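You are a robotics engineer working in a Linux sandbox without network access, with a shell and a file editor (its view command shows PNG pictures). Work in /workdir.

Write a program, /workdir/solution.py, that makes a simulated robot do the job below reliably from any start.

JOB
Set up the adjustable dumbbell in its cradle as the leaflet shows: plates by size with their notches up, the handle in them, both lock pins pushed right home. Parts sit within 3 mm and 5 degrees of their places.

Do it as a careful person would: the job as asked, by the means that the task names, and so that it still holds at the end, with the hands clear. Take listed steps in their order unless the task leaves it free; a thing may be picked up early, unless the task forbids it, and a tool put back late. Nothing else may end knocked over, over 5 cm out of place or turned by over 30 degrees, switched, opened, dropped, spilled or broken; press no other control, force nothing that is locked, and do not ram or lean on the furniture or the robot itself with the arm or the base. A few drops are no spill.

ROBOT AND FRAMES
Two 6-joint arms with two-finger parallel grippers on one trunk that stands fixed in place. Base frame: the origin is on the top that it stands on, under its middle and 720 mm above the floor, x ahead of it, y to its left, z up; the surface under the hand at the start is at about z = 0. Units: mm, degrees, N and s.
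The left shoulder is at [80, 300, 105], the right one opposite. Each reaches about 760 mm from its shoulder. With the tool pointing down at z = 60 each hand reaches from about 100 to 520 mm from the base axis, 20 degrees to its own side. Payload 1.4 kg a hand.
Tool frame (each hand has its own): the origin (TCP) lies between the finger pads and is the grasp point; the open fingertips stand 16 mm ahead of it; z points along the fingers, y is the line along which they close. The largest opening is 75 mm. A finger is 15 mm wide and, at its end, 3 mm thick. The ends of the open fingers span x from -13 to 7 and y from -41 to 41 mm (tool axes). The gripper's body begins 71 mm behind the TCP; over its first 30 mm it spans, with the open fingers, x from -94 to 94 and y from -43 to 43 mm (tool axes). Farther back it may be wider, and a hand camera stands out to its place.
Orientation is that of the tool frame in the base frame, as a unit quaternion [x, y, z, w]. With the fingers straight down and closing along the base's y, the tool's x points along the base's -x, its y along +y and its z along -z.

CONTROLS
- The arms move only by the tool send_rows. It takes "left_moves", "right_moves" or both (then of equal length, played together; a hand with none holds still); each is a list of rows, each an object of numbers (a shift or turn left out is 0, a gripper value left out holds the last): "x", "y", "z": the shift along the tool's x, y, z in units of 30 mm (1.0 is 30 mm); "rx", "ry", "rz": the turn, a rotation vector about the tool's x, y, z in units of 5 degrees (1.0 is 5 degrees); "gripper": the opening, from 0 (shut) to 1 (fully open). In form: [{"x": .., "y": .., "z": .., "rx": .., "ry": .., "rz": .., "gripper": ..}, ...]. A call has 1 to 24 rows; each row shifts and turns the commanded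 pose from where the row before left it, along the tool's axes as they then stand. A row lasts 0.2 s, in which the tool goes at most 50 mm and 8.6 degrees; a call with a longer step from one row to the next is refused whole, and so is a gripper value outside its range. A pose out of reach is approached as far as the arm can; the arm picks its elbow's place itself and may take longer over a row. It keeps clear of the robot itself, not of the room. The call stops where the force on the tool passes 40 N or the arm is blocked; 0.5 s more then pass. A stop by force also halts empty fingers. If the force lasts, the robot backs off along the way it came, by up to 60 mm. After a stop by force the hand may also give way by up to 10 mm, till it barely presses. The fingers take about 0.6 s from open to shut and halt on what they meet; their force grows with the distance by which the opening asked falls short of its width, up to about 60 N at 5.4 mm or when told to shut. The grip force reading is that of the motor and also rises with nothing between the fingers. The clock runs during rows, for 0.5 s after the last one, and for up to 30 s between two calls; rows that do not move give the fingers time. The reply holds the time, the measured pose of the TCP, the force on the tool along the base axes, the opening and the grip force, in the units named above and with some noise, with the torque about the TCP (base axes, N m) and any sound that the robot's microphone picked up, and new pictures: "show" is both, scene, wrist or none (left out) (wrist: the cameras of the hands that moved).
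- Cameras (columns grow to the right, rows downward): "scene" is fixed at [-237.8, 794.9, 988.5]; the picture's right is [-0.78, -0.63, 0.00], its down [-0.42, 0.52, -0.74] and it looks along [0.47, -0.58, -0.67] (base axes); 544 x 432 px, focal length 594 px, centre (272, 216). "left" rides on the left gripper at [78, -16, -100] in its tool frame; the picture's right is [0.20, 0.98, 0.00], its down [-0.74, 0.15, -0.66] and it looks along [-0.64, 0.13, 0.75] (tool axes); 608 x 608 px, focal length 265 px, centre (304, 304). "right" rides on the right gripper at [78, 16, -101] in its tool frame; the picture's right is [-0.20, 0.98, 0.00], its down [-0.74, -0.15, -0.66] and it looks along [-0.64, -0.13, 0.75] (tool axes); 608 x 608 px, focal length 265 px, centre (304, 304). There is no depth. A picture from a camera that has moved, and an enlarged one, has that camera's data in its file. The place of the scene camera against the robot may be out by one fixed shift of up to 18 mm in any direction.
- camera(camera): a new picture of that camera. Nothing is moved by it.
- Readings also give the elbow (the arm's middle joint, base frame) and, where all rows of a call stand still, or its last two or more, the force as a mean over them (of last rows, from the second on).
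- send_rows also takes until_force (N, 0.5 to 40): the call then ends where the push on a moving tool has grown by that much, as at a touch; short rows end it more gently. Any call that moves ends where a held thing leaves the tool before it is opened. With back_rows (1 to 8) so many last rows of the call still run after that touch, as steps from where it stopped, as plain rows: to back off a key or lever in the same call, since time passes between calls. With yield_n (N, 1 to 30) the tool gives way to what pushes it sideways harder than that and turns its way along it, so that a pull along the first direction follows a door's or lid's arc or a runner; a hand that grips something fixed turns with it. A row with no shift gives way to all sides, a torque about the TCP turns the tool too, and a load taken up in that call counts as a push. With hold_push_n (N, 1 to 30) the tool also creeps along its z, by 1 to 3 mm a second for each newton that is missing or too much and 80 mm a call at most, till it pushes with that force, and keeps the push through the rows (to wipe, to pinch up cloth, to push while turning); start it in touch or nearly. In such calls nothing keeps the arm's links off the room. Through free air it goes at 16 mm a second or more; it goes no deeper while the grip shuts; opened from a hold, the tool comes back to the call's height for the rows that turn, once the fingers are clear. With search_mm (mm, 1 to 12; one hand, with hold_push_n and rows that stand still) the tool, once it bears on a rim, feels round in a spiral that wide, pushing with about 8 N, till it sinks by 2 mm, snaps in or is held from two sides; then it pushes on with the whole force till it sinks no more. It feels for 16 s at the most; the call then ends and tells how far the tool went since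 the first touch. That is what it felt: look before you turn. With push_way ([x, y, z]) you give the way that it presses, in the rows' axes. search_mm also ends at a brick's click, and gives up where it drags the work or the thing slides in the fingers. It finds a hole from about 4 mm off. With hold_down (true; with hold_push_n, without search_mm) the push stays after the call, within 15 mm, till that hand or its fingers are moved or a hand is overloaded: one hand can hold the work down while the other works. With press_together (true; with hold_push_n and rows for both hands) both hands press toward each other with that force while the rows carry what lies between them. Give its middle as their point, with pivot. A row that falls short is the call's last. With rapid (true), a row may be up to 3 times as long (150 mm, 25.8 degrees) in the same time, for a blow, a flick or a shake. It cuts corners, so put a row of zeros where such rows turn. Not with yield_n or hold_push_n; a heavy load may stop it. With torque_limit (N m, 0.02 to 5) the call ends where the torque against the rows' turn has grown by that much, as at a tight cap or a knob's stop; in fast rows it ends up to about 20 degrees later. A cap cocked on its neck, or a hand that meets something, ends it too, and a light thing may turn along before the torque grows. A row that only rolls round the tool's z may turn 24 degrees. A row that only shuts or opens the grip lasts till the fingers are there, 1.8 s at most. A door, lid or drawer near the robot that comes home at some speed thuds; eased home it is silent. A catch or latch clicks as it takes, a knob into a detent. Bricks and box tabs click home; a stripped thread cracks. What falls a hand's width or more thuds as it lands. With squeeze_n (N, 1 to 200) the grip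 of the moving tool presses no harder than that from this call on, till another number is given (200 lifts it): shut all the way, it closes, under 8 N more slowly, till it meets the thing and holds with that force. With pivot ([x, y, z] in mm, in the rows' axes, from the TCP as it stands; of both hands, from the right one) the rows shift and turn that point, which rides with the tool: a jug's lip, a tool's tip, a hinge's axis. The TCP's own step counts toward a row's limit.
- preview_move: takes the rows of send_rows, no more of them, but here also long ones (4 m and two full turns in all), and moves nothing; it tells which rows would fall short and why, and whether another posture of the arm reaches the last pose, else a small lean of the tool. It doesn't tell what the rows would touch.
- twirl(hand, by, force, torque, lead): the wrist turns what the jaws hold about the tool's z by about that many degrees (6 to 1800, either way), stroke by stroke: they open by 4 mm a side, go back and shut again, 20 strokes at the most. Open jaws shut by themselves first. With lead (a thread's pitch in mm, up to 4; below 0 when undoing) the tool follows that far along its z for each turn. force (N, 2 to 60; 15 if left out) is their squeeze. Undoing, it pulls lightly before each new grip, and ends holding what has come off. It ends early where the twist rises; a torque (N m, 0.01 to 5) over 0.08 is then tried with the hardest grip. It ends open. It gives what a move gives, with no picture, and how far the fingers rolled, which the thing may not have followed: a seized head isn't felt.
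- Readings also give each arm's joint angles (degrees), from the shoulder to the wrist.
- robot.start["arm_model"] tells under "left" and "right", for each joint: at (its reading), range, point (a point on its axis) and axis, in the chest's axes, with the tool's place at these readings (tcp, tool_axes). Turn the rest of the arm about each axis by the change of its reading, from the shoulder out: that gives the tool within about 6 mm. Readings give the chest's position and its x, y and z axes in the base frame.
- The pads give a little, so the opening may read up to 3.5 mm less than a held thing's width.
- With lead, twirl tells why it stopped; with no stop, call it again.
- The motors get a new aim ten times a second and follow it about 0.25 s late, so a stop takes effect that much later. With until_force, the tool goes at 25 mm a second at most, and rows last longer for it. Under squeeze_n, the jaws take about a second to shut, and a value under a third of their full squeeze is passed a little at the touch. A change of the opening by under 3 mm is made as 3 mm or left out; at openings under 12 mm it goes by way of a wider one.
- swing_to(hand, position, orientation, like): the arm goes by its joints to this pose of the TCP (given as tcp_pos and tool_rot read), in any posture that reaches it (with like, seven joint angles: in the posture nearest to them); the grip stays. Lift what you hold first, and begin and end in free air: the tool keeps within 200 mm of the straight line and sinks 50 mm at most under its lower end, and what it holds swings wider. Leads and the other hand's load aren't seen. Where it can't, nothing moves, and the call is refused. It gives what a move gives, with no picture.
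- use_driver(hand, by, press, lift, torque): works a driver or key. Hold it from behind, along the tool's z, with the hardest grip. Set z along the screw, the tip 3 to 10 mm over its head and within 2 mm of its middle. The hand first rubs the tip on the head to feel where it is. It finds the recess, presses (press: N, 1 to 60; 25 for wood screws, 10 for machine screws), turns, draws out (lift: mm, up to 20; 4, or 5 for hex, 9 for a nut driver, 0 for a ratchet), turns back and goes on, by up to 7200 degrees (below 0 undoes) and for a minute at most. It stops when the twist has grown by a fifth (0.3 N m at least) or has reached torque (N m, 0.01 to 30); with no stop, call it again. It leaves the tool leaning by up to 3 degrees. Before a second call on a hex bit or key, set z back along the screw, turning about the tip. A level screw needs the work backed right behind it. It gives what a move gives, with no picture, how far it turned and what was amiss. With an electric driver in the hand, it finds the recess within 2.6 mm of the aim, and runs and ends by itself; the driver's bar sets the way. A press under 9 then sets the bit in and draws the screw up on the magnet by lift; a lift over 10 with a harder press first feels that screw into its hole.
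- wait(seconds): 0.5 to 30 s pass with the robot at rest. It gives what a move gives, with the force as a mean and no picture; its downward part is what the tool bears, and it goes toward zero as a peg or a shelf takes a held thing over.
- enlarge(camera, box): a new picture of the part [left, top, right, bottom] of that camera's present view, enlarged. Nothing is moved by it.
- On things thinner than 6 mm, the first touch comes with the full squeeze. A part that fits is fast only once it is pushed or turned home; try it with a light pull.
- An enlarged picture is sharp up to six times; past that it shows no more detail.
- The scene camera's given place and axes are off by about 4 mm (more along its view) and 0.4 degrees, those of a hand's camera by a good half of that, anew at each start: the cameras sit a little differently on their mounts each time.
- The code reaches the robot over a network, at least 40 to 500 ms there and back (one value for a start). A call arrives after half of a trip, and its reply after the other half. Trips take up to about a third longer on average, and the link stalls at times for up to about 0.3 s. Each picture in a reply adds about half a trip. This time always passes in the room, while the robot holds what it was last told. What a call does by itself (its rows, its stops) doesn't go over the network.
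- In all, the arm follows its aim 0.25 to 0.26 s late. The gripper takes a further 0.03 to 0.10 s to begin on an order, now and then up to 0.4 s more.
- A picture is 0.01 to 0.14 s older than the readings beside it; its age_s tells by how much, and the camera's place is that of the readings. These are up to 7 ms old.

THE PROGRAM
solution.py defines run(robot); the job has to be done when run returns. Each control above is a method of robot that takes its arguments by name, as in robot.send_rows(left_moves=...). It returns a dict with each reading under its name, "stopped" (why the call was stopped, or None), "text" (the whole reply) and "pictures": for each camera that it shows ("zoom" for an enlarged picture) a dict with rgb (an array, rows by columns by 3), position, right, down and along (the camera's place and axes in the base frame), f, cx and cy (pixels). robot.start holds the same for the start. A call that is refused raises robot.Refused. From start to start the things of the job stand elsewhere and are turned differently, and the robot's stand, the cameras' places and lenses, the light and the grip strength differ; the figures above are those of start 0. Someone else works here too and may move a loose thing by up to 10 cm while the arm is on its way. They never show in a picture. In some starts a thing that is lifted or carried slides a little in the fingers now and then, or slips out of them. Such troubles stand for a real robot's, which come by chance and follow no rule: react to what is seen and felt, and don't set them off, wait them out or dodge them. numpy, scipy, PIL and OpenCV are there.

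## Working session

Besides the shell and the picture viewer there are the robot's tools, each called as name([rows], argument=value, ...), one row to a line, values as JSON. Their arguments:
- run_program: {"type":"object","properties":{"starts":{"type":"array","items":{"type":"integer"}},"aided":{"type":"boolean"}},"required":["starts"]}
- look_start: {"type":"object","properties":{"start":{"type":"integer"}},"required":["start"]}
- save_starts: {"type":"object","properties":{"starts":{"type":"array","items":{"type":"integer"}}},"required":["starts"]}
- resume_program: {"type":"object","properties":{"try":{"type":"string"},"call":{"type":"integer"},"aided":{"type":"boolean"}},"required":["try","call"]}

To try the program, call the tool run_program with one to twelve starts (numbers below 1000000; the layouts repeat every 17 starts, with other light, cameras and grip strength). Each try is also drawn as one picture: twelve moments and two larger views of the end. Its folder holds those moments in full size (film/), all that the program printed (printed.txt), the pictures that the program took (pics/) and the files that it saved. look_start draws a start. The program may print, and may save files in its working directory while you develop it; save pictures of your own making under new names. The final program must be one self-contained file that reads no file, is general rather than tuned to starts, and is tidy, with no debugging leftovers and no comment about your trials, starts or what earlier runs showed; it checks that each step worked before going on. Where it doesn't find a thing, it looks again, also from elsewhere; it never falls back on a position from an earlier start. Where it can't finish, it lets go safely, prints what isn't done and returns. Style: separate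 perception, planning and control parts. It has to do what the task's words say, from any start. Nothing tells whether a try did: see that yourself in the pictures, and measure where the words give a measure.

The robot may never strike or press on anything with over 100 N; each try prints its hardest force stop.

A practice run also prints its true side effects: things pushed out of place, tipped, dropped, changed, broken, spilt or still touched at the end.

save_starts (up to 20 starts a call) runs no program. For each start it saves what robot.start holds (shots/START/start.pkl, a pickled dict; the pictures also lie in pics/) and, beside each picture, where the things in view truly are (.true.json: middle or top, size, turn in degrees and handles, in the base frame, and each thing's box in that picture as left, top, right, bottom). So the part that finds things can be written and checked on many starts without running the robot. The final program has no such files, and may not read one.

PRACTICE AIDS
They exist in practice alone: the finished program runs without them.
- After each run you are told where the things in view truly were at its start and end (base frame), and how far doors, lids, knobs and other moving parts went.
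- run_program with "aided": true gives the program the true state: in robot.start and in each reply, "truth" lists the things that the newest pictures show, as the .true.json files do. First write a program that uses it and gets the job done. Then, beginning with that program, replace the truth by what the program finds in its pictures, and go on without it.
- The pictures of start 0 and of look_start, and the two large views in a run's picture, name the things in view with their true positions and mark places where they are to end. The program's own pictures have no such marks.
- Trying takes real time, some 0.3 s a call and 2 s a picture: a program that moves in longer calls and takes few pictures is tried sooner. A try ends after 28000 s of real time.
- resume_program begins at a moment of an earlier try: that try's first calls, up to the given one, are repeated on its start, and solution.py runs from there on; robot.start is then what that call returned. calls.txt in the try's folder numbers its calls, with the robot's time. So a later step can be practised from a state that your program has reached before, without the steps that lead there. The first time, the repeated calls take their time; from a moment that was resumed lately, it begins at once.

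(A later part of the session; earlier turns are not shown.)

run_program(starts=[301,302,303,304,305,306,307,308], aided=true)

```text
start 301: the program ran to its end; ended at 751 s after 458 calls; force stops 0; side effects: none; picture: runs/026_start301/film.png
truly, at the start (base frame, mm): large weight plate middle [455.0, 312.0, 57.0], turned -90.0 degrees; large weight plate middle [455.0, 198.0, 57.0], turned -90.0 degrees; medium weight plate middle [455.0, 350.0, 51.0], turned -90.0 degrees; medium weight plate middle [455.0, 236.0, 51.0], turned -90.0 degrees; small weight plate middle [455.0, 160.0, 45.0], turned -90.0 degrees; small weight plate middle [455.0, 274.0, 45.0], turned -90.0 degrees; lock pin middle [230.0, 268.0, 12.0], turned -1.0 degrees; large weight plate middle [455.0, -390.0, 57.0], turned -90.0 degrees; large weight plate middle [455.0, -276.0, 57.0], turned -90.0 degrees; medium weight plate middle [455.0, -238.0, 51.0], turned -90.0 degrees; medium weight plate middle [455.0, -352.0, 51.0], turned -90.0 degrees; small weight plate middle [455.0, -200.0, 45.0], turned -90.0 degrees; small weight plate middle [455.0, -314.0, 45.0], turned -90.0 degrees; lock pin middle [230.0, -308.0, 12.0], turned -179.0 degrees; dumbbell handle middle [163.0, -16.0, 40.0], turned -95.0 degrees; steel handle weight middle [230.0, 495.0, 50.0], turned -90.0 degrees
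truly, at the end (base frame, mm): large weight plate middle [350.0, 64.0, 62.0], turned -90.0 degrees; large weight plate middle [349.0, 77.0, 62.0], turned -90.0 degrees; medium weight plate middle [349.0, 91.0, 62.0], turned -90.0 degrees; medium weight plate middle [350.0, 105.0, 62.0], turned -90.0 degrees; small weight plate middle [350.0, 132.0, 62.0], turned -90.0 degrees; small weight plate middle [350.0, 119.0, 62.0], turned -90.0 degrees; lock pin middle [350.0, 100.0, 35.0], turned 0.0 degrees; large weight plate middle [350.0, -104.0, 62.0], turned -90.0 degrees; large weight plate middle [350.0, -117.0, 62.0], turned -90.0 degrees; medium weight plate middle [350.0, -145.0, 62.0], turned -90.0 degrees; medium weight plate middle [350.0, -131.0, 62.0], turned -90.0 degrees; small weight plate middle [350.0, -172.0, 62.0], turned -90.0 degrees; small weight plate middle [350.0, -159.0, 62.0], turned -90.0 degrees; lock pin middle [350.0, -140.0, 35.0], turned 180.0 degrees; dumbbell handle middle [350.0, -20.0, 62.0], turned -90.0 degrees; dumbbell leaflet middle [629.0, -20.0, 133.0], turned -90.0 degrees
The dumbbell is set up.

start 302: the program ran to its end; ended at 887 s after 430 calls; force stops 0; side effects: none; picture: runs/026_start302/film.png
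truly, at the start (base frame, mm): large weight plate middle [455.0, 312.0, 57.0], turned -90.0 degrees; large weight plate middle [455.0, 198.0, 57.0], turned -90.0 degrees; medium weight plate middle [455.0, 350.0, 51.0], turned -90.0 degrees; medium weight plate middle [455.0, 236.0, 51.0], turned -90.0 degrees; small weight plate middle [455.0, 160.0, 45.0], turned -90.0 degrees; small weight plate middle [455.0, 274.0, 45.0], turned -90.0 degrees; lock pin middle [230.0, 268.0, 12.0], turned -1.0 degrees; large weight plate middle [455.0, -390.0, 57.0], turned -90.0 degrees; large weight plate middle [455.0, -276.0, 57.0], turned -90.0 degrees; medium weight plate middle [455.0, -238.0, 51.0], turned -90.0 degrees; medium weight plate middle [455.0, -352.0, 51.0], turned -90.0 degrees; small weight plate middle [455.0, -200.0, 45.0], turned -90.0 degrees; small weight plate middle [455.0, -314.0, 45.0], turned -90.0 degrees; lock pin middle [230.0, -308.0, 12.0], turned -179.0 degrees; dumbbell handle middle [182.0, -30.0, 40.0], turned -107.0 degrees; steel handle weight middle [230.0, 495.0, 50.0], turned -90.0 degrees
truly, at the end (base frame, mm): large weight plate middle [350.0, 64.0, 62.0], turned -90.0 degrees; large weight plate middle [351.0, 78.0, 62.0], turned -90.0 degrees; medium weight plate middle [350.0, 91.0, 62.0], turned -90.0 degrees; medium weight plate middle [350.0, 105.0, 62.0], turned -90.0 degrees; small weight plate middle [350.0, 132.0, 62.0], turned -90.0 degrees; small weight plate middle [350.0, 119.0, 62.0], turned -90.0 degrees; lock pin middle [350.0, 100.0, 35.0], turned 0.0 degrees; large weight plate middle [349.0, -104.0, 62.0], turned -90.0 degrees; large weight plate middle [351.0, -117.0, 62.0], turned -90.0 degrees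; medium weight plate middle [350.0, -145.0, 62.0], turned -90.0 degrees; medium weight plate middle [349.0, -131.0, 62.0], turned -90.0 degrees; small weight plate middle [349.0, -172.0, 62.0], turned -90.0 degrees; small weight plate middle [350.0, -159.0, 62.0], turned -90.0 degrees; lock pin middle [350.0, -140.0, 35.0], turned 180.0 degrees; dumbbell handle middle [350.0, -20.0, 62.0], turned -90.0 degrees; dumbbell leaflet middle [629.0, -20.0, 133.0], turned -90.0 degrees
The dumbbell is set up.

start 303: the program ran to its end; ended at 801 s after 441 calls; force stops 0; side effects: none; picture: runs/026_start303/film.png
truly, at the start (base frame, mm): large weight plate middle [455.0, 312.0, 57.0], turned -90.0 degrees; large weight plate middle [455.0, 198.0, 57.0], turned -90.0 degrees; medium weight plate middle [455.0, 350.0, 51.0], turned -90.0 degrees; medium weight plate middle [455.0, 236.0, 51.0], turned -90.0 degrees; small weight plate middle [455.0, 160.0, 45.0], turned -90.0 degrees; small weight plate middle [455.0, 274.0, 45.0], turned -90.0 degrees; lock pin middle [230.0, 268.0, 12.0], turned -1.0 degrees; large weight plate middle [455.0, -390.0, 57.0], turned -90.0 degrees; large weight plate middle [455.0, -276.0, 57.0], turned -90.0 degrees; medium weight plate middle [455.0, -238.0, 51.0], turned -90.0 degrees; medium weight plate middle [455.0, -352.0, 51.0], turned -90.0 degrees; small weight plate middle [455.0, -200.0, 45.0], turned -90.0 degrees; small weight plate middle [455.0, -314.0, 45.0], turned -90.0 degrees; lock pin middle [230.0, -308.0, 12.0], turned -179.0 degrees; dumbbell handle middle [138.0, -9.0, 40.0], turned 96.0 degrees; steel handle weight middle [230.0, 495.0, 50.0], turned -90.0 degrees
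truly, at the end (base frame, mm): large weight plate middle [351.0, 64.0, 62.0], turned -90.0 degrees; large weight plate middle [350.0, 77.0, 62.0], turned -90.0 degrees; medium weight plate middle [350.0, 91.0, 62.0], turned -90.0 degrees; medium weight plate middle [350.0, 105.0, 62.0], turned -90.0 degrees; small weight plate middle [349.0, 132.0, 62.0], turned -90.0 degrees; small weight plate middle [349.0, 119.0, 62.0], turned -90.0 degrees; lock pin middle [350.0, 100.0, 35.0], turned 0.0 degrees; large weight plate middle [349.0, -104.0, 62.0], turned -90.0 degrees; large weight plate middle [351.0, -117.0, 62.0], turned -90.0 degrees; medium weight plate middle [350.0, -145.0, 62.0], turned -90.0 degrees; medium weight plate middle [350.0, -131.0, 62.0], turned -90.0 degrees; small weight plate middle [350.0, -172.0, 62.0], turned -90.0 degrees; small weight plate middle [350.0, -159.0, 62.0], turned -90.0 degrees; lock pin middle [350.0, -140.0, 35.0], turned 180.0 degrees; dumbbell handle middle [350.0, -20.0, 62.0], turned 90.0 degrees; dumbbell leaflet middle [627.0, 4.0, 133.0], turned -90.0 degrees
The dumbbell is set up.

start 304: the program ran to its end; ended at 780 s after 425 calls; force stops 0; side effects: none; picture: runs/026_start304/film.png
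truly, at the start (base frame, mm): large weight plate middle [455.0, 312.0, 57.0], turned -90.0 degrees; large weight plate middle [455.0, 198.0, 57.0], turned -90.0 degrees; medium weight plate middle [455.0, 350.0, 51.0], turned -90.0 degrees; medium weight plate middle [455.0, 236.0, 51.0], turned -90.0 degrees; small weight plate middle [455.0, 160.0, 45.0], turned -90.0 degrees; small weight plate middle [455.0, 274.0, 45.0], turned -90.0 degrees; lock pin middle [230.0, 268.0, 12.0], turned -1.0 degrees; large weight plate middle [455.0, -390.0, 57.0], turned -90.0 degrees; large weight plate middle [455.0, -276.0, 57.0], turned -90.0 degrees; medium weight plate middle [455.0, -238.0, 51.0], turned -90.0 degrees; medium weight plate middle [455.0, -352.0, 51.0], turned -90.0 degrees; small weight plate middle [455.0, -200.0, 45.0], turned -90.0 degrees; small weight plate middle [455.0, -314.0, 45.0], turned -90.0 degrees; lock pin middle [230.0, -308.0, 12.0], turned -179.0 degrees; dumbbell handle middle [148.0, -12.0, 40.0], turned -82.0 degrees; steel handle weight middle [230.0, 495.0, 50.0], turned -90.0 degrees
truly, at the end (base frame, mm): large weight plate middle [350.0, 64.0, 62.0], turned -90.0 degrees; large weight plate middle [350.0, 78.0, 62.0], turned -90.0 degrees; medium weight plate middle [350.0, 91.0, 62.0], turned -90.0 degrees; medium weight plate middle [350.0, 105.0, 62.0], turned -90.0 degrees; small weight plate middle [350.0, 132.0, 62.0], turned -90.0 degrees; small weight plate middle [350.0, 119.0, 62.0], turned -90.0 degrees; lock pin middle [349.0, 100.0, 35.0], turned 180.0 degrees; large weight plate middle [350.0, -104.0, 62.0], turned -90.0 degrees; large weight plate middle [351.0, -117.0, 62.0], turned -90.0 degrees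; medium weight plate middle [349.0, -145.0, 62.0], turned -90.0 degrees; medium weight plate middle [351.0, -131.0, 62.0], turned -90.0 degrees; small weight plate middle [350.0, -172.0, 62.0], turned -90.0 degrees; small weight plate middle [350.0, -159.0, 62.0], turned -90.0 degrees; lock pin middle [350.0, -140.0, 35.0], turned 180.0 degrees; dumbbell handle middle [350.0, -20.0, 62.0], turned -90.0 degrees; dumbbell leaflet middle [628.0, 32.0, 133.0], turned -90.0 degrees
The dumbbell is set up.

start 305: the program ran to its end; ended at 995 s after 453 calls; force stops 0; side effects: none; picture: runs/026_start305/film.png
truly, at the start (base frame, mm): large weight plate middle [455.0, 312.0, 57.0], turned -90.0 degrees; large weight plate middle [455.0, 198.0, 57.0], turned -90.0 degrees; medium weight plate middle [455.0, 350.0, 51.0], turned -90.0 degrees; medium weight plate middle [455.0, 236.0, 51.0], turned -90.0 degrees; small weight plate middle [455.0, 160.0, 45.0], turned -90.0 degrees; small weight plate middle [455.0, 274.0, 45.0], turned -90.0 degrees; lock pin middle [230.0, 268.0, 12.0], turned -1.0 degrees; large weight plate middle [455.0, -390.0, 57.0], turned -90.0 degrees; large weight plate middle [455.0, -276.0, 57.0], turned -90.0 degrees; medium weight plate middle [455.0, -238.0, 51.0], turned -90.0 degrees; medium weight plate middle [455.0, -352.0, 51.0], turned -90.0 degrees; small weight plate middle [455.0, -200.0, 45.0], turned -90.0 degrees; small weight plate middle [455.0, -314.0, 45.0], turned -90.0 degrees; lock pin middle [230.0, -308.0, 12.0], turned -179.0 degrees; dumbbell handle middle [229.0, -9.0, 40.0], turned -94.0 degrees; steel handle weight middle [230.0, 495.0, 50.0], turned -90.0 degrees
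truly, at the end (base frame, mm): large weight plate middle [350.0, 64.0, 62.0], turned -90.0 degrees; large weight plate middle [350.0, 77.0, 62.0], turned -90.0 degrees; medium weight plate middle [350.0, 91.0, 62.0], turned -90.0 degrees; medium weight plate middle [349.0, 105.0, 62.0], turned -90.0 degrees; small weight plate middle [350.0, 132.0, 62.0], turned -90.0 degrees; small weight plate middle [350.0, 119.0, 62.0], turned -90.0 degrees; lock pin middle [350.0, 100.0, 35.0], turned 0.0 degrees; large weight plate middle [350.0, -104.0, 62.0], turned -90.0 degrees; large weight plate middle [350.0, -117.0, 62.0], turned -90.0 degrees; medium weight plate middle [350.0, -145.0, 62.0], turned -90.0 degrees; medium weight plate middle [350.0, -131.0, 62.0], turned -90.0 degrees; small weight plate middle [349.0, -172.0, 62.0], turned -90.0 degrees; small weight plate middle [350.0, -159.0, 62.0], turned -90.0 degrees; lock pin middle [349.0, -140.0, 35.0], turned 0.0 degrees; dumbbell handle middle [350.0, -20.0, 62.0], turned -90.0 degrees; dumbbell leaflet middle [629.0, -20.0, 133.0], turned -90.0 degrees
The dumbbell is set up.

start 306: the program ran to its end; ended at 878 s after 464 calls; force stops 0; side effects: none; picture: runs/026_start306/film.png
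truly, at the start (base frame, mm): large weight plate middle [455.0, 312.0, 57.0], turned -90.0 degrees; large weight plate middle [455.0, 198.0, 57.0], turned -90.0 degrees; medium weight plate middle [455.0, 350.0, 51.0], turned -90.0 degrees; medium weight plate middle [455.0, 236.0, 51.0], turned -90.0 degrees; small weight plate middle [455.0, 160.0, 45.0], turned -90.0 degrees; small weight plate middle [455.0, 274.0, 45.0], turned -90.0 degrees; lock pin middle [230.0, 268.0, 12.0], turned -1.0 degrees; large weight plate middle [455.0, -390.0, 57.0], turned -90.0 degrees; large weight plate middle [455.0, -276.0, 57.0], turned -90.0 degrees; medium weight plate middle [455.0, -238.0, 51.0], turned -90.0 degrees; medium weight plate middle [455.0, -352.0, 51.0], turned -90.0 degrees; small weight plate middle [455.0, -200.0, 45.0], turned -90.0 degrees; small weight plate middle [455.0, -314.0, 45.0], turned -90.0 degrees; lock pin middle [230.0, -308.0, 12.0], turned -179.0 degrees; dumbbell handle middle [182.0, -49.0, 40.0], turned -88.0 degrees; steel handle weight middle [230.0, 495.0, 50.0], turned -90.0 degrees
truly, at the end (base frame, mm): large weight plate middle [350.0, 64.0, 62.0], turned -90.0 degrees; large weight plate middle [350.0, 77.0, 62.0], turned -90.0 degrees; medium weight plate middle [350.0, 91.0, 62.0], turned -90.0 degrees; medium weight plate middle [350.0, 105.0, 62.0], turned -90.0 degrees; small weight plate middle [350.0, 132.0, 62.0], turned -90.0 degrees; small weight plate middle [350.0, 119.0, 62.0], turned -90.0 degrees; lock pin middle [350.0, 100.0, 35.0], turned 0.0 degrees; large weight plate middle [350.0, -104.0, 62.0], turned -90.0 degrees; large weight plate middle [350.0, -117.0, 62.0], turned -90.0 degrees;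 medium weight plate middle [350.0, -145.0, 62.0], turned -90.0 degrees; medium weight plate middle [349.0, -131.0, 62.0], turned -90.0 degrees; small weight plate middle [350.0, -172.0, 62.0], turned -90.0 degrees; small weight plate middle [350.0, -159.0, 62.0], turned -90.0 degrees; lock pin middle [349.0, -140.0, 35.0], turned 0.0 degrees; dumbbell handle middle [350.0, -20.0, 62.0], turned -90.0 degrees; dumbbell leaflet middle [629.0, -20.0, 133.0], turned -90.0 degrees
Trouble: the blue plate slipped out of the fingers.
Trouble: the black plate slipped out of the fingers.
The dumbbell is set up.

start 307: the program ran to its end; ended at 1017 s after 566 calls; force stops 0; side effects: none; picture: runs/026_start307/film.png
truly, at the start (base frame, mm): large weight plate middle [455.0, 312.0, 57.0], turned -90.0 degrees; large weight plate middle [455.0, 198.0, 57.0], turned -90.0 degrees; medium weight plate middle [455.0, 350.0, 51.0], turned -90.0 degrees; medium weight plate middle [455.0, 236.0, 51.0], turned -90.0 degrees; small weight plate middle [455.0, 160.0, 45.0], turned -90.0 degrees; small weight plate middle [455.0, 274.0, 45.0], turned -90.0 degrees; lock pin middle [230.0, 268.0, 12.0], turned -1.0 degrees; large weight plate middle [455.0, -390.0, 57.0], turned -90.0 degrees; large weight plate middle [455.0, -276.0, 57.0], turned -90.0 degrees; medium weight plate middle [455.0, -238.0, 51.0], turned -90.0 degrees; medium weight plate middle [455.0, -352.0, 51.0], turned -90.0 degrees; small weight plate middle [455.0, -200.0, 45.0], turned -90.0 degrees; small weight plate middle [455.0, -314.0, 45.0], turned -90.0 degrees; lock pin middle [230.0, -308.0, 12.0], turned -179.0 degrees; dumbbell handle middle [189.0, -31.0,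 40.0], turned -65.0 degrees; steel handle weight middle [230.0, 495.0, 50.0], turned -90.0 degrees
truly, at the end (base frame, mm): large weight plate middle [350.0, 64.0, 62.0], turned -90.0 degrees; large weight plate middle [351.0, 78.0, 62.0], turned -90.0 degrees; medium weight plate middle [350.0, 91.0, 62.0], turned -90.0 degrees; medium weight plate middle [350.0, 105.0, 62.0], turned -90.0 degrees; small weight plate middle [350.0, 132.0, 62.0], turned -90.0 degrees; small weight plate middle [350.0, 119.0, 62.0], turned -90.0 degrees; lock pin middle [350.0, 100.0, 35.0], turned 0.0 degrees; large weight plate middle [350.0, -104.0, 62.0], turned -90.0 degrees; large weight plate middle [350.0, -117.0, 62.0], turned -90.0 degrees; medium weight plate middle [350.0, -145.0, 62.0], turned -90.0 degrees; medium weight plate middle [349.0, -131.0, 62.0], turned -90.0 degrees; small weight plate middle [349.0, -172.0, 62.0], turned -90.0 degrees; small weight plate middle [349.0, -159.0, 62.0], turned -90.0 degrees; lock pin middle [349.0, -140.0, 35.0], turned 179.0 degrees; dumbbell handle middle [350.0, -20.0, 62.0], turned -90.0 degrees; dumbbell leaflet middle [620.0, -36.0, 133.0], turned -91.0 degrees
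Trouble: the black plate slipped out of the fingers.
Trouble: the black plate slipped out of the fingers.
Trouble: the handle slipped out of the fingers.
The dumbbell is set up.

start 308: the program ran to its end; ended at 810 s after 464 calls; force stops 0; side effects: none; picture: runs/026_start308/film.png
truly, at the start (base frame, mm): large weight plate middle [455.0, 262.0, 57.0], turned -90.0 degrees; large weight plate middle [455.0, 148.0, 57.0], turned -90.0 degrees; medium weight plate middle [455.0, 300.0, 51.0], turned -90.0 degrees; medium weight plate middle [455.0, 186.0, 51.0], turned -90.0 degrees; small weight plate middle [455.0, 110.0, 45.0], turned -90.0 degrees; small weight plate middle [455.0, 224.0, 45.0], turned -90.0 degrees; lock pin middle [230.0, 218.0, 12.0], turned -1.0 degrees; large weight plate middle [455.0, -440.0, 57.0], turned -90.0 degrees; large weight plate middle [455.0, -326.0, 57.0], turned -90.0 degrees; medium weight plate middle [455.0, -288.0, 51.0], turned -90.0 degrees; medium weight plate middle [455.0, -402.0, 51.0], turned -90.0 degrees; small weight plate middle [455.0, -250.0, 45.0], turned -90.0 degrees; small weight plate middle [455.0, -364.0, 45.0], turned -90.0 degrees; lock pin middle [230.0, -358.0, 12.0], turned -179.0 degrees; dumbbell handle middle [249.0, -92.0, 40.0], turned 87.0 degrees; white rope cord middle [417.0, 515.0, 3.0]
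truly, at the end (base frame, mm): large weight plate middle [350.0, 14.0, 62.0], turned -90.0 degrees; large weight plate middle [350.0, 28.0, 62.0], turned -90.0 degrees; medium weight plate middle [350.0, 41.0, 62.0], turned -90.0 degrees; medium weight plate middle [350.0, 55.0, 62.0], turned -90.0 degrees; small weight plate middle [350.0, 82.0, 62.0], turned -90.0 degrees; small weight plate middle [350.0, 69.0, 62.0], turned -90.0 degrees; lock pin middle [350.0, 50.0, 35.0], turned 0.0 degrees; large weight plate middle [350.0, -154.0, 62.0], turned -90.0 degrees; large weight plate middle [350.0, -167.0, 62.0], turned -90.0 degrees; medium weight plate middle [350.0, -195.0, 62.0], turned -90.0 degrees; medium weight plate middle [350.0, -181.0, 62.0], turned -90.0 degrees; small weight plate middle [350.0, -222.0, 62.0], turned -90.0 degrees; small weight plate middle [350.0, -209.0, 62.0], turned -90.0 degrees; lock pin middle [351.0, -190.0, 35.0], turned -180.0 degrees; dumbbell handle middle [350.0, -70.0, 62.0], turned 90.0 degrees; dumbbell leaflet middle [626.0, -145.0, 133.0], turned -91.0 degrees
The dumbbell is set up.
```

```bash
cd /workdir && for s in 301 302 303 304 305 306 307 308; do echo "--- $s"; grep -E "^==|TROUBLE|STOPPED|stray|plan |sound|heard" runs/026_start$s/log.txt | cut -c1-200 | awk '/^==/{if(k)print k, "calls", $(NF-4)-c; k=$0; c=$(NF-4); next}{print "    " $0}' | awk '{ if ($1=="==") { if ($NF>30 && $0 ~ /seat/ || $NF>46) print } else print }'; grep -c FAILED runs/026_start$s/log.txt; done
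```

```text
--- 301
== push the left lock pin home call 330 t None real 658 calls 69
== push the right lock pin home call 399 t None real 783 calls 55
0
--- 302
0
--- 303
== lay the handle in the plates call 302 t None real 651 calls 51
0
--- 304
== lay the handle in the plates call 286 t None real 594 calls 51
0
--- 305
== push the right lock pin home call 378 t None real 975 calls 71
0
--- 306
      go 167 r [  82. -220.  221.] err [  8.4   1.3 -37.4   0.6  -2.9   0.4] F [-2.1  0.1 -1.1] w 0.0 STOPPED stopped in row 6 (right hand): the held thing left the tool; the commanded pose is now the mea
    TROUBLE 168 the blue plate slipped out of the fingers
     stray 174 blue plate 3 (array([ 105.2, -218.4,   50.5,   -0.8,    0.4,    0.3]), 'normal', array([-0.01,  1.  , -0.01]), 'up', array([0.01, 0.01, 1.  ]), 'true-est [0.8 0.4 0.5] y-90.0 t0')
      go 289 r [  79. -365.  231.] err [ 12.1  -2.8 -55.   -1.   -3.7   0.1] F [-2.   0.2 -1.7] w 0.0 STOPPED stopped in row 4 (right hand): the held thing left the tool; the commanded pose is now the mea
    TROUBLE 290 the black plate slipped out of the fingers
     stray 296 black plate 3 (array([ 100.6, -366.7,   56.2,   -0.7,    0.6,   -0.4]), 'normal', array([ 0.01,  1.  , -0.01]), 'up', array([0.01, 0.01, 1.  ]), 'true-est [-0.6 -3.3  0.8] y-91.0 t0')
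== lay the handle in the plates call 320 t None real 649 calls 48
== push the right lock pin home call 413 t None real 934 calls 47
0
--- 307
      go 275 r [  82. -252.  234.] err [10.1  0.4  4.4  0.4 -4.1  0. ] F [-0.8 -0.4 -0.3] w 0.0 STOPPED stopped in row 9 (right hand): the held thing left the tool; the commanded pose is now the measured 
        heard: thud
    TROUBLE 276 the black plate slipped out of the fingers
     stray 282 black plate 3 (array([ -54.6, -356.4,    7.7,  -86.8,   -9. ,    9.5]), 'normal', array([-0.01,  0.05, -1.  ]), 'up', array([-0.2 ,  0.98,  0.05]), 'true-est [-2.4 -2.6 -2.7] y136.0 t90')
     plan 11 grasp [-32. -13.  20. -94. -94. -49.] 40.0 tool [ -90. -344.   21.   96.  119.  -28.] rest [ -10. -265.   52.    0.    0.  -25.]
      go 296 r [ -36. -275.   82.] err [ 2.7  2.  18.9  3.8 -4.6 -0.6] F [-0.8 -1.5  1. ] w 0.0 STOPPED stopped in row 7 (right hand): the held thing left the tool; the commanded pose is now the measured 
    TROUBLE 297 the black plate slipped out of the fingers
     stray 305 black plate 3 (array([ -16.6, -285.2,    5.8,  -26.3, -111.8,  111.5]), 'normal', array([-0.01,  0.01, -1.  ]), 'up', array([-0.46, -0.89,  0.  ]), 'true-est [-0.4 -0.8 -0.8] y107.0 t90')
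     plan 12 grasp [-32. -13.  20. -94. -94. -49.] 40.0 tool [   3. -317.   18.  -77.  127.   25.] rest [ -10. -265.   52.    0.    0.  -25.]
== seat a black plate in slot 2 of the right end call 297 t 499.3 real 560 calls 57
      go 383 r [-163.   -9.  172.] err [  6.7  12.8 -63.9   4.7  -1.6  -0.3] F [-0.1 -1.1 -1.3] w 0.0 STOPPED stopped in row 5 (right hand): the held thing left the tool; the commanded pose is now the mea
    TROUBLE 384 the handle slipped out of the fingers
     stray 393 handle 3 (array([-160.9,   -8.5,   40.4,   -0.3,    1. ,   25.7]), 'normal', array([-0.43,  0.9 , -0.  ]), 'up', array([0.02, 0.01, 1.  ]), 'true-est [-1.1 -0.5 -0.4] y-64.0 t0')
== lay the handle in the plates call 384 t 683.6 real 786 calls 54
== push the right lock pin home call 479 t None real 1023 calls 83
0
--- 308
== seat a red plate in slot 5 of the left end call 48 t None real 85 calls 38
== lay the handle in the plates call 310 t None real 655 calls 54
== push the left lock pin home call 364 t None real 854 calls 53
2
```

```bash
cd /workdir && awk '/== push the right/,0' runs/026_start307/log.txt | cut -c1-170
```

```text
== push the right lock pin home call 479 t None real 1023
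  go 480 l [  4. 234. 159.] err [-0.6  1.3  2.1  0.  -0.2 -0. ] F [ 0.8 -0.7 -0.4] w 0.0 
  go 482 l [-29. 181. 236.] err [-1.  -1.5  1.4 -0.4 -0.4 -0.8] F [ 1.  -0.8  0.5] w 75.1 
  orient 483 l 0.57 723 
  go 484 r [-103. -270.  166.] err [12.3 -4.  -5.6  0.  -2.7 -4.6] F [ 0.2 -0.1  0.9] w 74.9 
  orient 485 r 0.50 814 
  sight 485 yellow 0.45 141 [-118.  -323.7   11.3    0.1    0.1  178.1] true-est [-3.2 -0.3  0.8] y177.0 t90
 found lock pin [[-118.0, -324.0, 11.0, 0.0, 0.0, 178.0]]
  go 486 r [-119. -345.  110.] err [  1.7 -15.2  10.   -5.1  -1.6  -4.2] F [0.9 0.  1. ] w 49.9 
  sight 487 yellow 0.54 128 [-118.9 -323.4   12.     0.     0.3 -179.8] true-est [-0.9 -0.6 -0.1] y177.0 t90
  go 488 r [-119. -345.   66.] err [-7.6 -0.7  0.5 -0.1  0.3 -0.7] F [0.2 0.1 0.9] w 49.9 
  sight 489 yellow 0.54 129 [-119.4 -322.7   13.4   -0.    -0.6  180. ] true-est [-0.6 -1.3 -1.7] y177.0 t90
  go 490 r [-119. -344.   38.] err [-6.5  1.8  0.8  0.1  0.5  0.2] F [-0.6 -0.3  0.7] w 49.9 
  sight 491 yellow 0.54 130 [-119.5 -323.3   13.8   -0.    -0.1  179.8] true-est [-0.6 -0.7 -1.9] y177.0 t90
  go 492 r [-120. -345.   23.] err [-3.3  0.9  0.8  0.4  0.4  0.2] F [ 0.  -1.   1.5] w 49.9 
  grip 493 0 22.1 
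  go 494 r [-121. -344.   71.] err [ 5.9 -3.1 -3.3 -0.8 -0.5  0.3] F [-0.9  0.5 -1.4] w 22.1 
  go 495 r [ -72. -350.   54.] err [-1.6  2.3 -2.5  0.4  0.9  0. ] F [-0.1  2.  -0.6] w 22.1 
  sight 496 yellow 0.85 119 [ -72.7 -327.6   41.5    1.2   -0.6  179.4] true-est [-0.7 -1.4 -1.8] y177.0 t91
  sight 496 yellow 0.84 120 [ -72.7 -327.6   41.5    1.2   -0.6  179.3] true-est [-0.7 -1.4 -1.8] y177.0 t91
  go 497 r [  -0. -290.   67.] err [-8.2  5.5 -9.2  1.   2.5  0.7] F [-1.9  0.4 -0.7] w 22.1 
  orient 498 r 0.78 157 
  go 499 r [  -0. -287.   45.] err [-3.7  0.6 -2.7  0.5  1.1  0.5] F [ 0.1 -1.2  0. ] w 22.1 
  sight 500 dark_red 0.87 27 [  -0.8 -157.8   35.4   -0.    -0.  -180. ] 
  go 501 r [   3. -295.   68.] err [ 2.8  1.9 -1.4 -0.3 -0.5  0.7] F [ 0.1 -0.3 -0.8] w 22.1 
  orient 502 r 0.72 138 
  go 503 r [   1. -281.   52.] err [-1.1  1.9 -1.1  0.2 -0.2  0.4] F [ 1.3 -1.  -0.9] w 22.1 
  orient 504 r 0.76 141 
  sight 504 dark_red 0.87 59 [  -0.2 -157.8   36.    -0.    -0.  -180. ] 
  go 505 r [   3. -295.   68.] err [ 3.1  1.2 -0.2 -0.1 -0.2  0.2] F [-1.5  1.2 -1.4] w 22.1 
  orient 506 r 0.76 130 
  go 507 r [   1. -281.   52.] err [-0.5  0.8  0.2  0.   0.2  0.1] F [ 2.5 -1.5  0.2] w 22.1 
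  orient 508 r 0.76 142 
  sight 508 dark_red 0.89 60 [  -0.2 -157.8   36.    -0.     0.  -180. ] 
  go 509 r [  -0. -265.   45.] err [-1.7 -7.  -2.3 -0.6 -0.4  0.2] F [-0.2 -5.3  0.4] w 22.1 
  orient 510 r 0.74 140 
  go 511 r [  -0. -295.   45.] err [ 2.  -1.2  0.8 -0.3 -0.8  0.2] F [-1.8  0.8 -1. ] w 22.1 
  go 513 r [ -70. -351.   53.] err [ 7.7 -5.1  5.  -1.7 -1.1 -0.9] F [ 1.1 -0.7 -0.6] w 22.1 
  sight 514 yellow 0.84 122 [ -61.7 -336.6   46.9   -2.1    3.3  179.8] true-est [-0.5  2.6 -0.6] y-170.0 t88
  sight 514 yellow 0.84 121 [ -61.7 -336.5   46.9   -2.     3.4  179.8] true-est [-0.5  2.6 -0.5] y-170.0 t88
  go 515 r [  -0. -290.   68.] err [-6.5  2.5 -6.1  0.5  1.   0.4] F [ 0.6  0.3 -0.6] w 22.1 
  orient 516 r 0.75 179 
  go 517 r [  -0. -287.   46.] err [-3.1 -0.9 -1.8  0.5  0.5  0.4] F [-0.5 -0.7  0.4] w 22.1 
  orient 518 r 0.79 105 
  sight 518 dark_red 0.89 43 [  -0.2 -157.8   36.1    0.     0.  -180. ] 
  go 519 r [   2. -295.   70.] err [ 3.3  1.3 -1.3 -0.2 -0.5  0. ] F [ 0.5 -0.2 -1.2] w 22.1 
  orient 520 r 0.76 147 
  go 521 r [   0. -281.   53.] err [-0.1  0.9  0.2  0.3  0.1  0.1] F [ 1.1 -1.  -0.5] w 22.1 
  orient 522 r 0.76 152 
  sight 522 dark_red 0.88 56 [  -0.1 -157.8   36.1   -0.    -0.  -180. ] 
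  go 523 r [   3. -295.   70.] err [ 3.4  0.7 -0.2 -0.4 -0.3 -0.1] F [-0.8  0.1 -0.8] w 22.1 
  orient 524 r 0.78 143 
  go 525 r [   0. -281.   53.] err [-0.4  0.1 -0.   0.  -0.2  0.3] F [ 1.2 -0.9 -1.9] w 22.1 
  orient 526 r 0.79 156 
  sight 526 dark_red 0.91 63 [  -0.1 -157.8   36.1   -0.    -0.   180. ] 
  go 527 r [  -0. -265.   46.] err [-1.6 -7.1 -2.4 -0.9 -0.5  0.1] F [-0.9 -6.1  1.2] w 22.1 
  orient 528 r 0.74 147 
  go 529 r [  -0. -295.   46.] err [ 2.1 -0.4 -0.5 -0.7 -0.3 -0.2] F [ 0.4  0.5 -0.8] w 22.1 
  go 531 r [ -70. -351.   54.] err [ 7.7 -5.1  4.6 -1.4 -1.3 -1.1] F [ 2.1 -1.2 -0.7] w 22.1 
  sight 532 yellow 0.85 122 [ -61.3 -335.9   48.2   -2.4    2.2  178.9] true-est [-0.4  3.  -0.3] y-176.0 t89
  sight 532 yellow 0.85 122 [ -61.3 -335.9   48.2   -2.4    2.2  178.9] true-est [-0.4  3.  -0.3] y-176.0 t89
  go 533 r [  -0. -290.   68.] err [-4.1  2.6 -5.3  0.6  1.1  0.8] F [-0.7  1.  -0.1] w 22.1 
  orient 534 r 0.75 174 
  go 535 r [  -0. -287.   46.] err [-6.   1.1 -2.2  0.6  0.9  0.3] F [0.2 0.4 0.4] w 22.1 
  orient 536 r 0.81 110 
  sight 536 dark_red 0.88 49 [  -0.1 -157.8   36.    -0.     0.  -180. ] 
  go 537 r [   3. -295.   69.] err [ 1.8  2.1 -1.2 -0.1  0.   0.3] F [-0.2  1.  -1.3] w 22.1 
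  orient 538 r 0.77 150 
  go 539 r [   1. -281.   53.] err [-1.8  0.2 -0.5  0.2  0.5  0.3] F [ 1.4  0.1 -1. ] w 22.1 
  orient 540 r 0.75 153 
  sight 540 dark_red 0.86 61 [  -0.1 -157.8   36.1    0.     0.  -180. ] 
  go 541 r [   3. -295.   69.] err [ 3.6  0.  -0.1 -0.6 -0.3 -0.2] F [-1.   1.  -0.7] w 22.1 
  orient 542 r 0.77 147 
  go 543 r [   0. -281.   53.] err [ 0.5 -0.1 -0.3 -0.1 -0.4 -0.1] F [ 0.3 -0.9 -1. ] w 22.1 
  orient 544 r 0.77 151 
  sight 544 dark_red 0.86 64 [  -0.1 -157.8   36.1   -0.     0.  -180. ] 
  go 545 r [  -0. -265.   46.] err [-1.3 -0.1 -0.4  0.1  0.2 -0.1] F [ 2.1 -0.4 -0.4] w 22.1 
  orient 546 r 0.68 164 
  go 547 r [  -0. -235.   46.] err [-1.7 -1.3 -1.9  0.6 -0.  -0.3] F [ 1.7 -0.6 -0.9] w 22.1 
  orient 548 r 0.60 201 
  go 549 r [  -0. -205.   46.] err [-1.4  0.  -1.7  1.1  0.3 -0.3] F [ 3.4 -1.3 -1. ] w 22.1 
  orient 550 r 0.44 252 
  go 551 r [  -0. -181.   46.] err [-1.3 -1.4 -1.5  1.4 -0.2 -0.3] F [ 1.7 -1.4  0.9] w 22.1 
  orient 552 r 0.34 287 
  grip 554 50 50.0 
  go 555 r [  -9. -229.   56.] err [-3.5  1.1 -1.1  0.9  1.1  0.1] F [-0.5  0.5  0.7] w 50.0 
  grip 556 0 0.0 
  go 557 r [  -0. -210.   45.] err [-6.2  2.5 -0.8  1.2  0.6  0.6] F [ 0.2 -0.6  0. ] w 0.0 
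  orient 558 r 0.43 234 
  go 559 r [  -0. -195.   45.] err [-4.4  0.6 -2.4  0.6  0.8  0.4] F [ 1.  -1.  -1.1] w 0.0 
  go 560 r [  -0. -195.   45.] err [-7.6  5.6  0.5  1.1  1.7  0.7] F [ -0.5 -11.7   0.2] w 0.0 
  go 561 r [  -8. -234.   58.] err [ 1.6 -0.2 -0.5 -0.5  0.2 -0.1] F [-0.9  0.6  0. ] w 0.0 
  orient 562 r 0.50 169 
  sight 562 yellow 0.77 34 [  -0.4 -158.6   36.     0.    -0.   180. ] true-est [-0.6  1.6 -1. ] y179.0 t90
== clear call 562 t None real 1159
  go 563 r [  -5. -234.  159.] err [ 6.9  4.5 -1.3 -0.7 -0.8  0. ] F [-0.3 -1.5 -0.3] w 0.0 
  go 565 r [ -29. -181.  236.] err [-13.2  14.3  -5.6  -1.7   2.3   6.5] F [0.1 0.7 0.1] w 75.1 
  orient 566 r 0.55 807 
cal [  2.3  -0.3   0.4   0.1   2.6  -4.3  -2.3  -0.5   1.3   0.1  -0.    0.1 -18.3   7.8  -0.4  -0.1   0.3  -6.6]
cal [  2.7  -0.3   0.6   4.5   0.4   2.6  -0.3  -0.3   5.5  -0.3  -0.2  -0.  -36.9  -7.5   4.8   0.1  -0.1   0.8]
END calls 566 t None real 1168
```

```bash
cd /workdir && awk '/== push the left/,/== push the right/' runs/026_start301/log.txt | cut -c1-170
```

```text
== push the left lock pin home call 330 t None real 658
  go 331 r [ -29. -181.  236.] err [-2.5  1.  -1.7  0.1  0.3  0.4] F [0.5 0.  1.1] w 75.0 
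  orient 332 r 0.57 719 
  go 333 l [-103.  270.  166.] err [-1.7 -0.2  2.8  0.  -0.1  0.4] F [1.5 0.9 1.3] w 75.0 
  orient 334 l 0.53 931 
  sight 334 yellow 0.51 142 [-117.7  325.    11.9   -0.    -0.    -0.6] true-est [-1.9 -0.   0. ] y-1.0 t90
 found lock pin [[-118.0, 325.0, 12.0, -0.0, -0.0, -1.0]]
  go 335 l [-117.  347.  111.] err [-1.6  0.1 -0.7 -0.6 -0.2  0.1] F [-0.3  0.6  1.4] w 50.0 
  sight 336 yellow 0.54 131 [-120.7  321.7   11.6    0.2    0.    -0.3] true-est [0.9 3.3 0.5] y-1.0 t90
  go 337 l [-121.  343.   66.] err [-1.5 -1.  -0.3 -0.4  0.4 -0.1] F [ 0.  -0.2 -0.1] w 50.0 
  sight 338 yellow 0.50 131 [-120.9  322.2   12.    -0.1    0.    -0.1] true-est [ 1.   2.8 -0.1] y-1.0 t90
  go 339 l [-121.  344.   36.] err [ 1.1  0.3 -0.4 -0.1 -0.3  0.2] F [-0.7 -1.1  1.2] w 50.0 
  sight 340 yellow 0.52 130 [-120.8  324.5   13.9   -0.4    0.1    0.2] true-est [ 0.7  0.5 -2.2] y-1.0 t90
  go 341 l [-121.  346.   23.] err [-0.8  0.4 -0.2  0.3 -0.2 -0.3] F [-0.5 -0.1  0.6] w 50.0 
  grip 342 0 22.5 
  go 343 l [-122.  347.   71.] err [ 2.1  1.6  0.3  0.9 -0.5 -0.3] F [-0.7  0.8 -1.8] w 22.5 
  go 344 l [-71. 352.  53.] err [-0.2 -0.4 -0.6  0.2  0.3  0.1] F [-1.5 -0.4  0. ] w 22.5 
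  sight 345 yellow 0.89 121 [-70.4 328.7  44.    0.    0.3  -0.3] true-est [ 1.6  1.3 -3. ] y-11.0 t90
  sight 345 yellow 0.89 121 [-70.4 328.7  44.    0.    0.3  -0.3] true-est [ 1.6  1.3 -3. ] y-11.0 t90
  go 346 l [ -1. 293.  66.] err [ 0.2  0.2 -1.8  0.6  0.3 -0.2] F [-1.1 -0.2 -0.1] w 22.5 
  orient 347 l 0.68 142 
  go 348 l [ -1. 290.  44.] err [-1.8 -1.1 -0.1 -0.1  0.4 -0. ] F [ 0.8  0.6 -0.2] w 22.5 
  sight 349 dark_red 0.83 18 [ -0.4 157.8  36.4  -0.    0.   -0. ] 
  go 350 l [  2. 298.  68.] err [ 1.4  1.7 -0.2 -0.2 -0.3 -0.3] F [-0.2  0.8  0.3] w 22.5 
  orient 351 l 0.63 135 
  go 352 l [  0. 284.  51.] err [ 0.1  0.8 -0.2 -0.3 -0.1 -0.3] F [ 0.5  0.7 -1.1] w 22.5 
  orient 353 l 0.67 139 
  sight 353 dark_red 0.87 65 [  0.1 157.8  35.9  -0.   -0.   -0. ] 
  go 354 l [ -0. 268.  44.] err [ 0.7  7.5 -1.   1.  -0.7  0.3] F [-1.7  7.2  1.9] w 22.5 
  orient 355 l 0.63 142 
  go 356 l [ -0. 298.  44.] err [ 1.   0.4 -0.4 -0.2 -0.3  0.3] F [-1.6 -2.2 -1.5] w 22.5 
  go 358 l [-71. 354.  52.] err [ 0.   0.7  0.4 -0.4 -0.4  0.4] F [ 1.  -0.2 -0.1] w 22.5 
  sight 359 yellow 0.89 121 [-69.2 331.7  44.   -0.3  -0.4   0.5] true-est [ 1.9 -1.8 -0.2] y97.0 t91
  sight 359 yellow 0.89 121 [-69.2 331.7  44.   -0.3  -0.3   0.5] true-est [ 1.9 -1.7 -0.2] y97.0 t91
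  go 360 l [ -0. 293.  66.] err [ 0.7 -0.8 -0.4 -0.1  0.3  0.2] F [-2.   0.5  0.3] w 22.5 
  orient 361 l 0.62 113 
  go 362 l [ -0. 290.  44.] err [-0.6 -1.  -0.5 -0.   0.2 -0.1] F [-0.2  0.6  0.3] w 22.5 
  sight 363 dark_red 0.85 18 [ -0.2 157.8  36.7  -0.    0.    0. ] 
  go 364 l [  2. 298.  68.] err [ 0.9  0.7  0.1  0.3  0.  -0.1] F [-0.1 -0.6 -2. ] w 22.5 
  orient 365 l 0.64 138 
  go 366 l [  0. 284.  51.] err [ 0.8 -0.3  0.8  0.2  0.1 -0. ] F [-0.5  0.5 -0.8] w 22.5 
  orient 367 l 0.64 141 
  sight 367 dark_red 0.86 61 [  0.1 157.8  36.   -0.    0.   -0. ] 
  go 368 l [ -0. 268.  44.] err [-0.9  7.9 -1.3  1.2 -0.4  0.2] F [-0.9  6.   0.4] w 22.5 
  orient 369 l 0.60 142 
  go 370 l [ -0. 298.  44.] err [ 0.8  0.5  0.6  0.2 -0.3 -0.1] F [-0.3 -1.2 -0.3] w 22.5 
  go 372 l [-70. 354.  52.] err [-0.8 -0.   0.   0.1 -0.3  0. ] F [ 1.3  1.5 -1.2] w 22.5 
  sight 373 yellow 0.90 121 [-70.1 331.4  43.9   0.2  -0.2   0. ] true-est [ 1.1 -2.4 -0.8] y47.0 t90
  sight 373 yellow 0.89 121 [-70.1 331.4  43.9   0.2  -0.2   0. ] true-est [ 1.1 -2.4 -0.8] y47.0 t90
  go 374 l [ -1. 293.  66.] err [ 0.5 -0.4 -1.1 -0.   0.1 -0.1] F [-1.5 -0.7 -0.8] w 22.5 
  orient 375 l 0.62 116 
  go 376 l [ -1. 290.  44.] err [-0.3 -0.5  0.3 -0.1  0.5 -0. ] F [-0.6  1.4  0. ] w 22.5 
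  sight 377 dark_red 0.81 23 [  0.  157.8  36.1   0.    0.    0. ] 
  go 378 l [  2. 298.  68.] err [ 0.3  0.9  0.2  0.1 -0.2  0. ] F [ 0.2  0.  -1.9] w 22.5 
  orient 379 l 0.64 137 
  go 380 l [  0. 284.  51.] err [-0.8 -1.1 -0.3  0.   0.2  0.2] F [0.1 1.5 0. ] w 22.5 
  orient 381 l 0.64 139 
  sight 381 dark_red 0.85 62 [  0.1 157.8  36.   -0.    0.   -0. ] 
  go 382 l [ -0. 268.  44.] err [-0.1  0.1  0.7 -0.  -0.2  0.1] F [ 1.8  1.4 -0.9] w 22.5 
  orient 383 l 0.55 159 
  go 384 l [ -0. 238.  44.] err [ 0.3  0.4  0.8  0.3 -0.1  0. ] F [ 1.5  0.5 -0.9] w 22.5 
  orient 385 l 0.53 191 
  go 386 l [ -0. 208.  44.] err [-0.2  0.8  0.9  0.2 -0.1 -0.2] F [ 1.6  0.  -1.2] w 22.5 
  orient 387 l 0.43 220 
  go 388 l [ -0. 184.  44.] err [ 0.1 -0.2  0.7  0.1  0.  -0.3] F [ 1.2  0.9 -1. ] w 22.5 
  orient 389 l 0.41 267 
  grip 391 50 50.5 
  go 392 l [ -0. 230.  57.] err [ 1.1  0.8  2.1 -0.1 -0.7  0.2] F [-1.8 -0.9 -0.9] w 50.5 
  grip 393 0 0.0 
  go 394 l [  0. 209.  45.] err [-1.3 -0.9 -0.3 -0.1  0.4 -0.1] F [-0.1  0.6  0. ] w 0.0 
  orient 395 l 0.38 209 
  go 396 l [  0. 195.  45.] err [ 0.6  0.1  1.4 -0.3 -0.1 -0. ] F [0.5 0.9 0. ] w 0.0 
  go 397 l [  0. 195.  45.] err [-2.4 -3.9  2.9 -1.1  0.3 -0.1] F [ 0.9 13.1  0.4] w 0.0 
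  go 398 l [ -2. 236.  60.] err [ 1.1  0.9  0.1  0.1 -0.  -0.2] F [-1.7 -0.7  0.4] w 0.0 
  orient 399 l 0.40 187 
  sight 399 yellow 0.67 35 [ -0.1 158.8  36.1   0.   -0.   -0. ] true-est [ 0.1 -1.8 -1. ] y0.0 t90
== push the right lock pin home call 399 t None real 783
```

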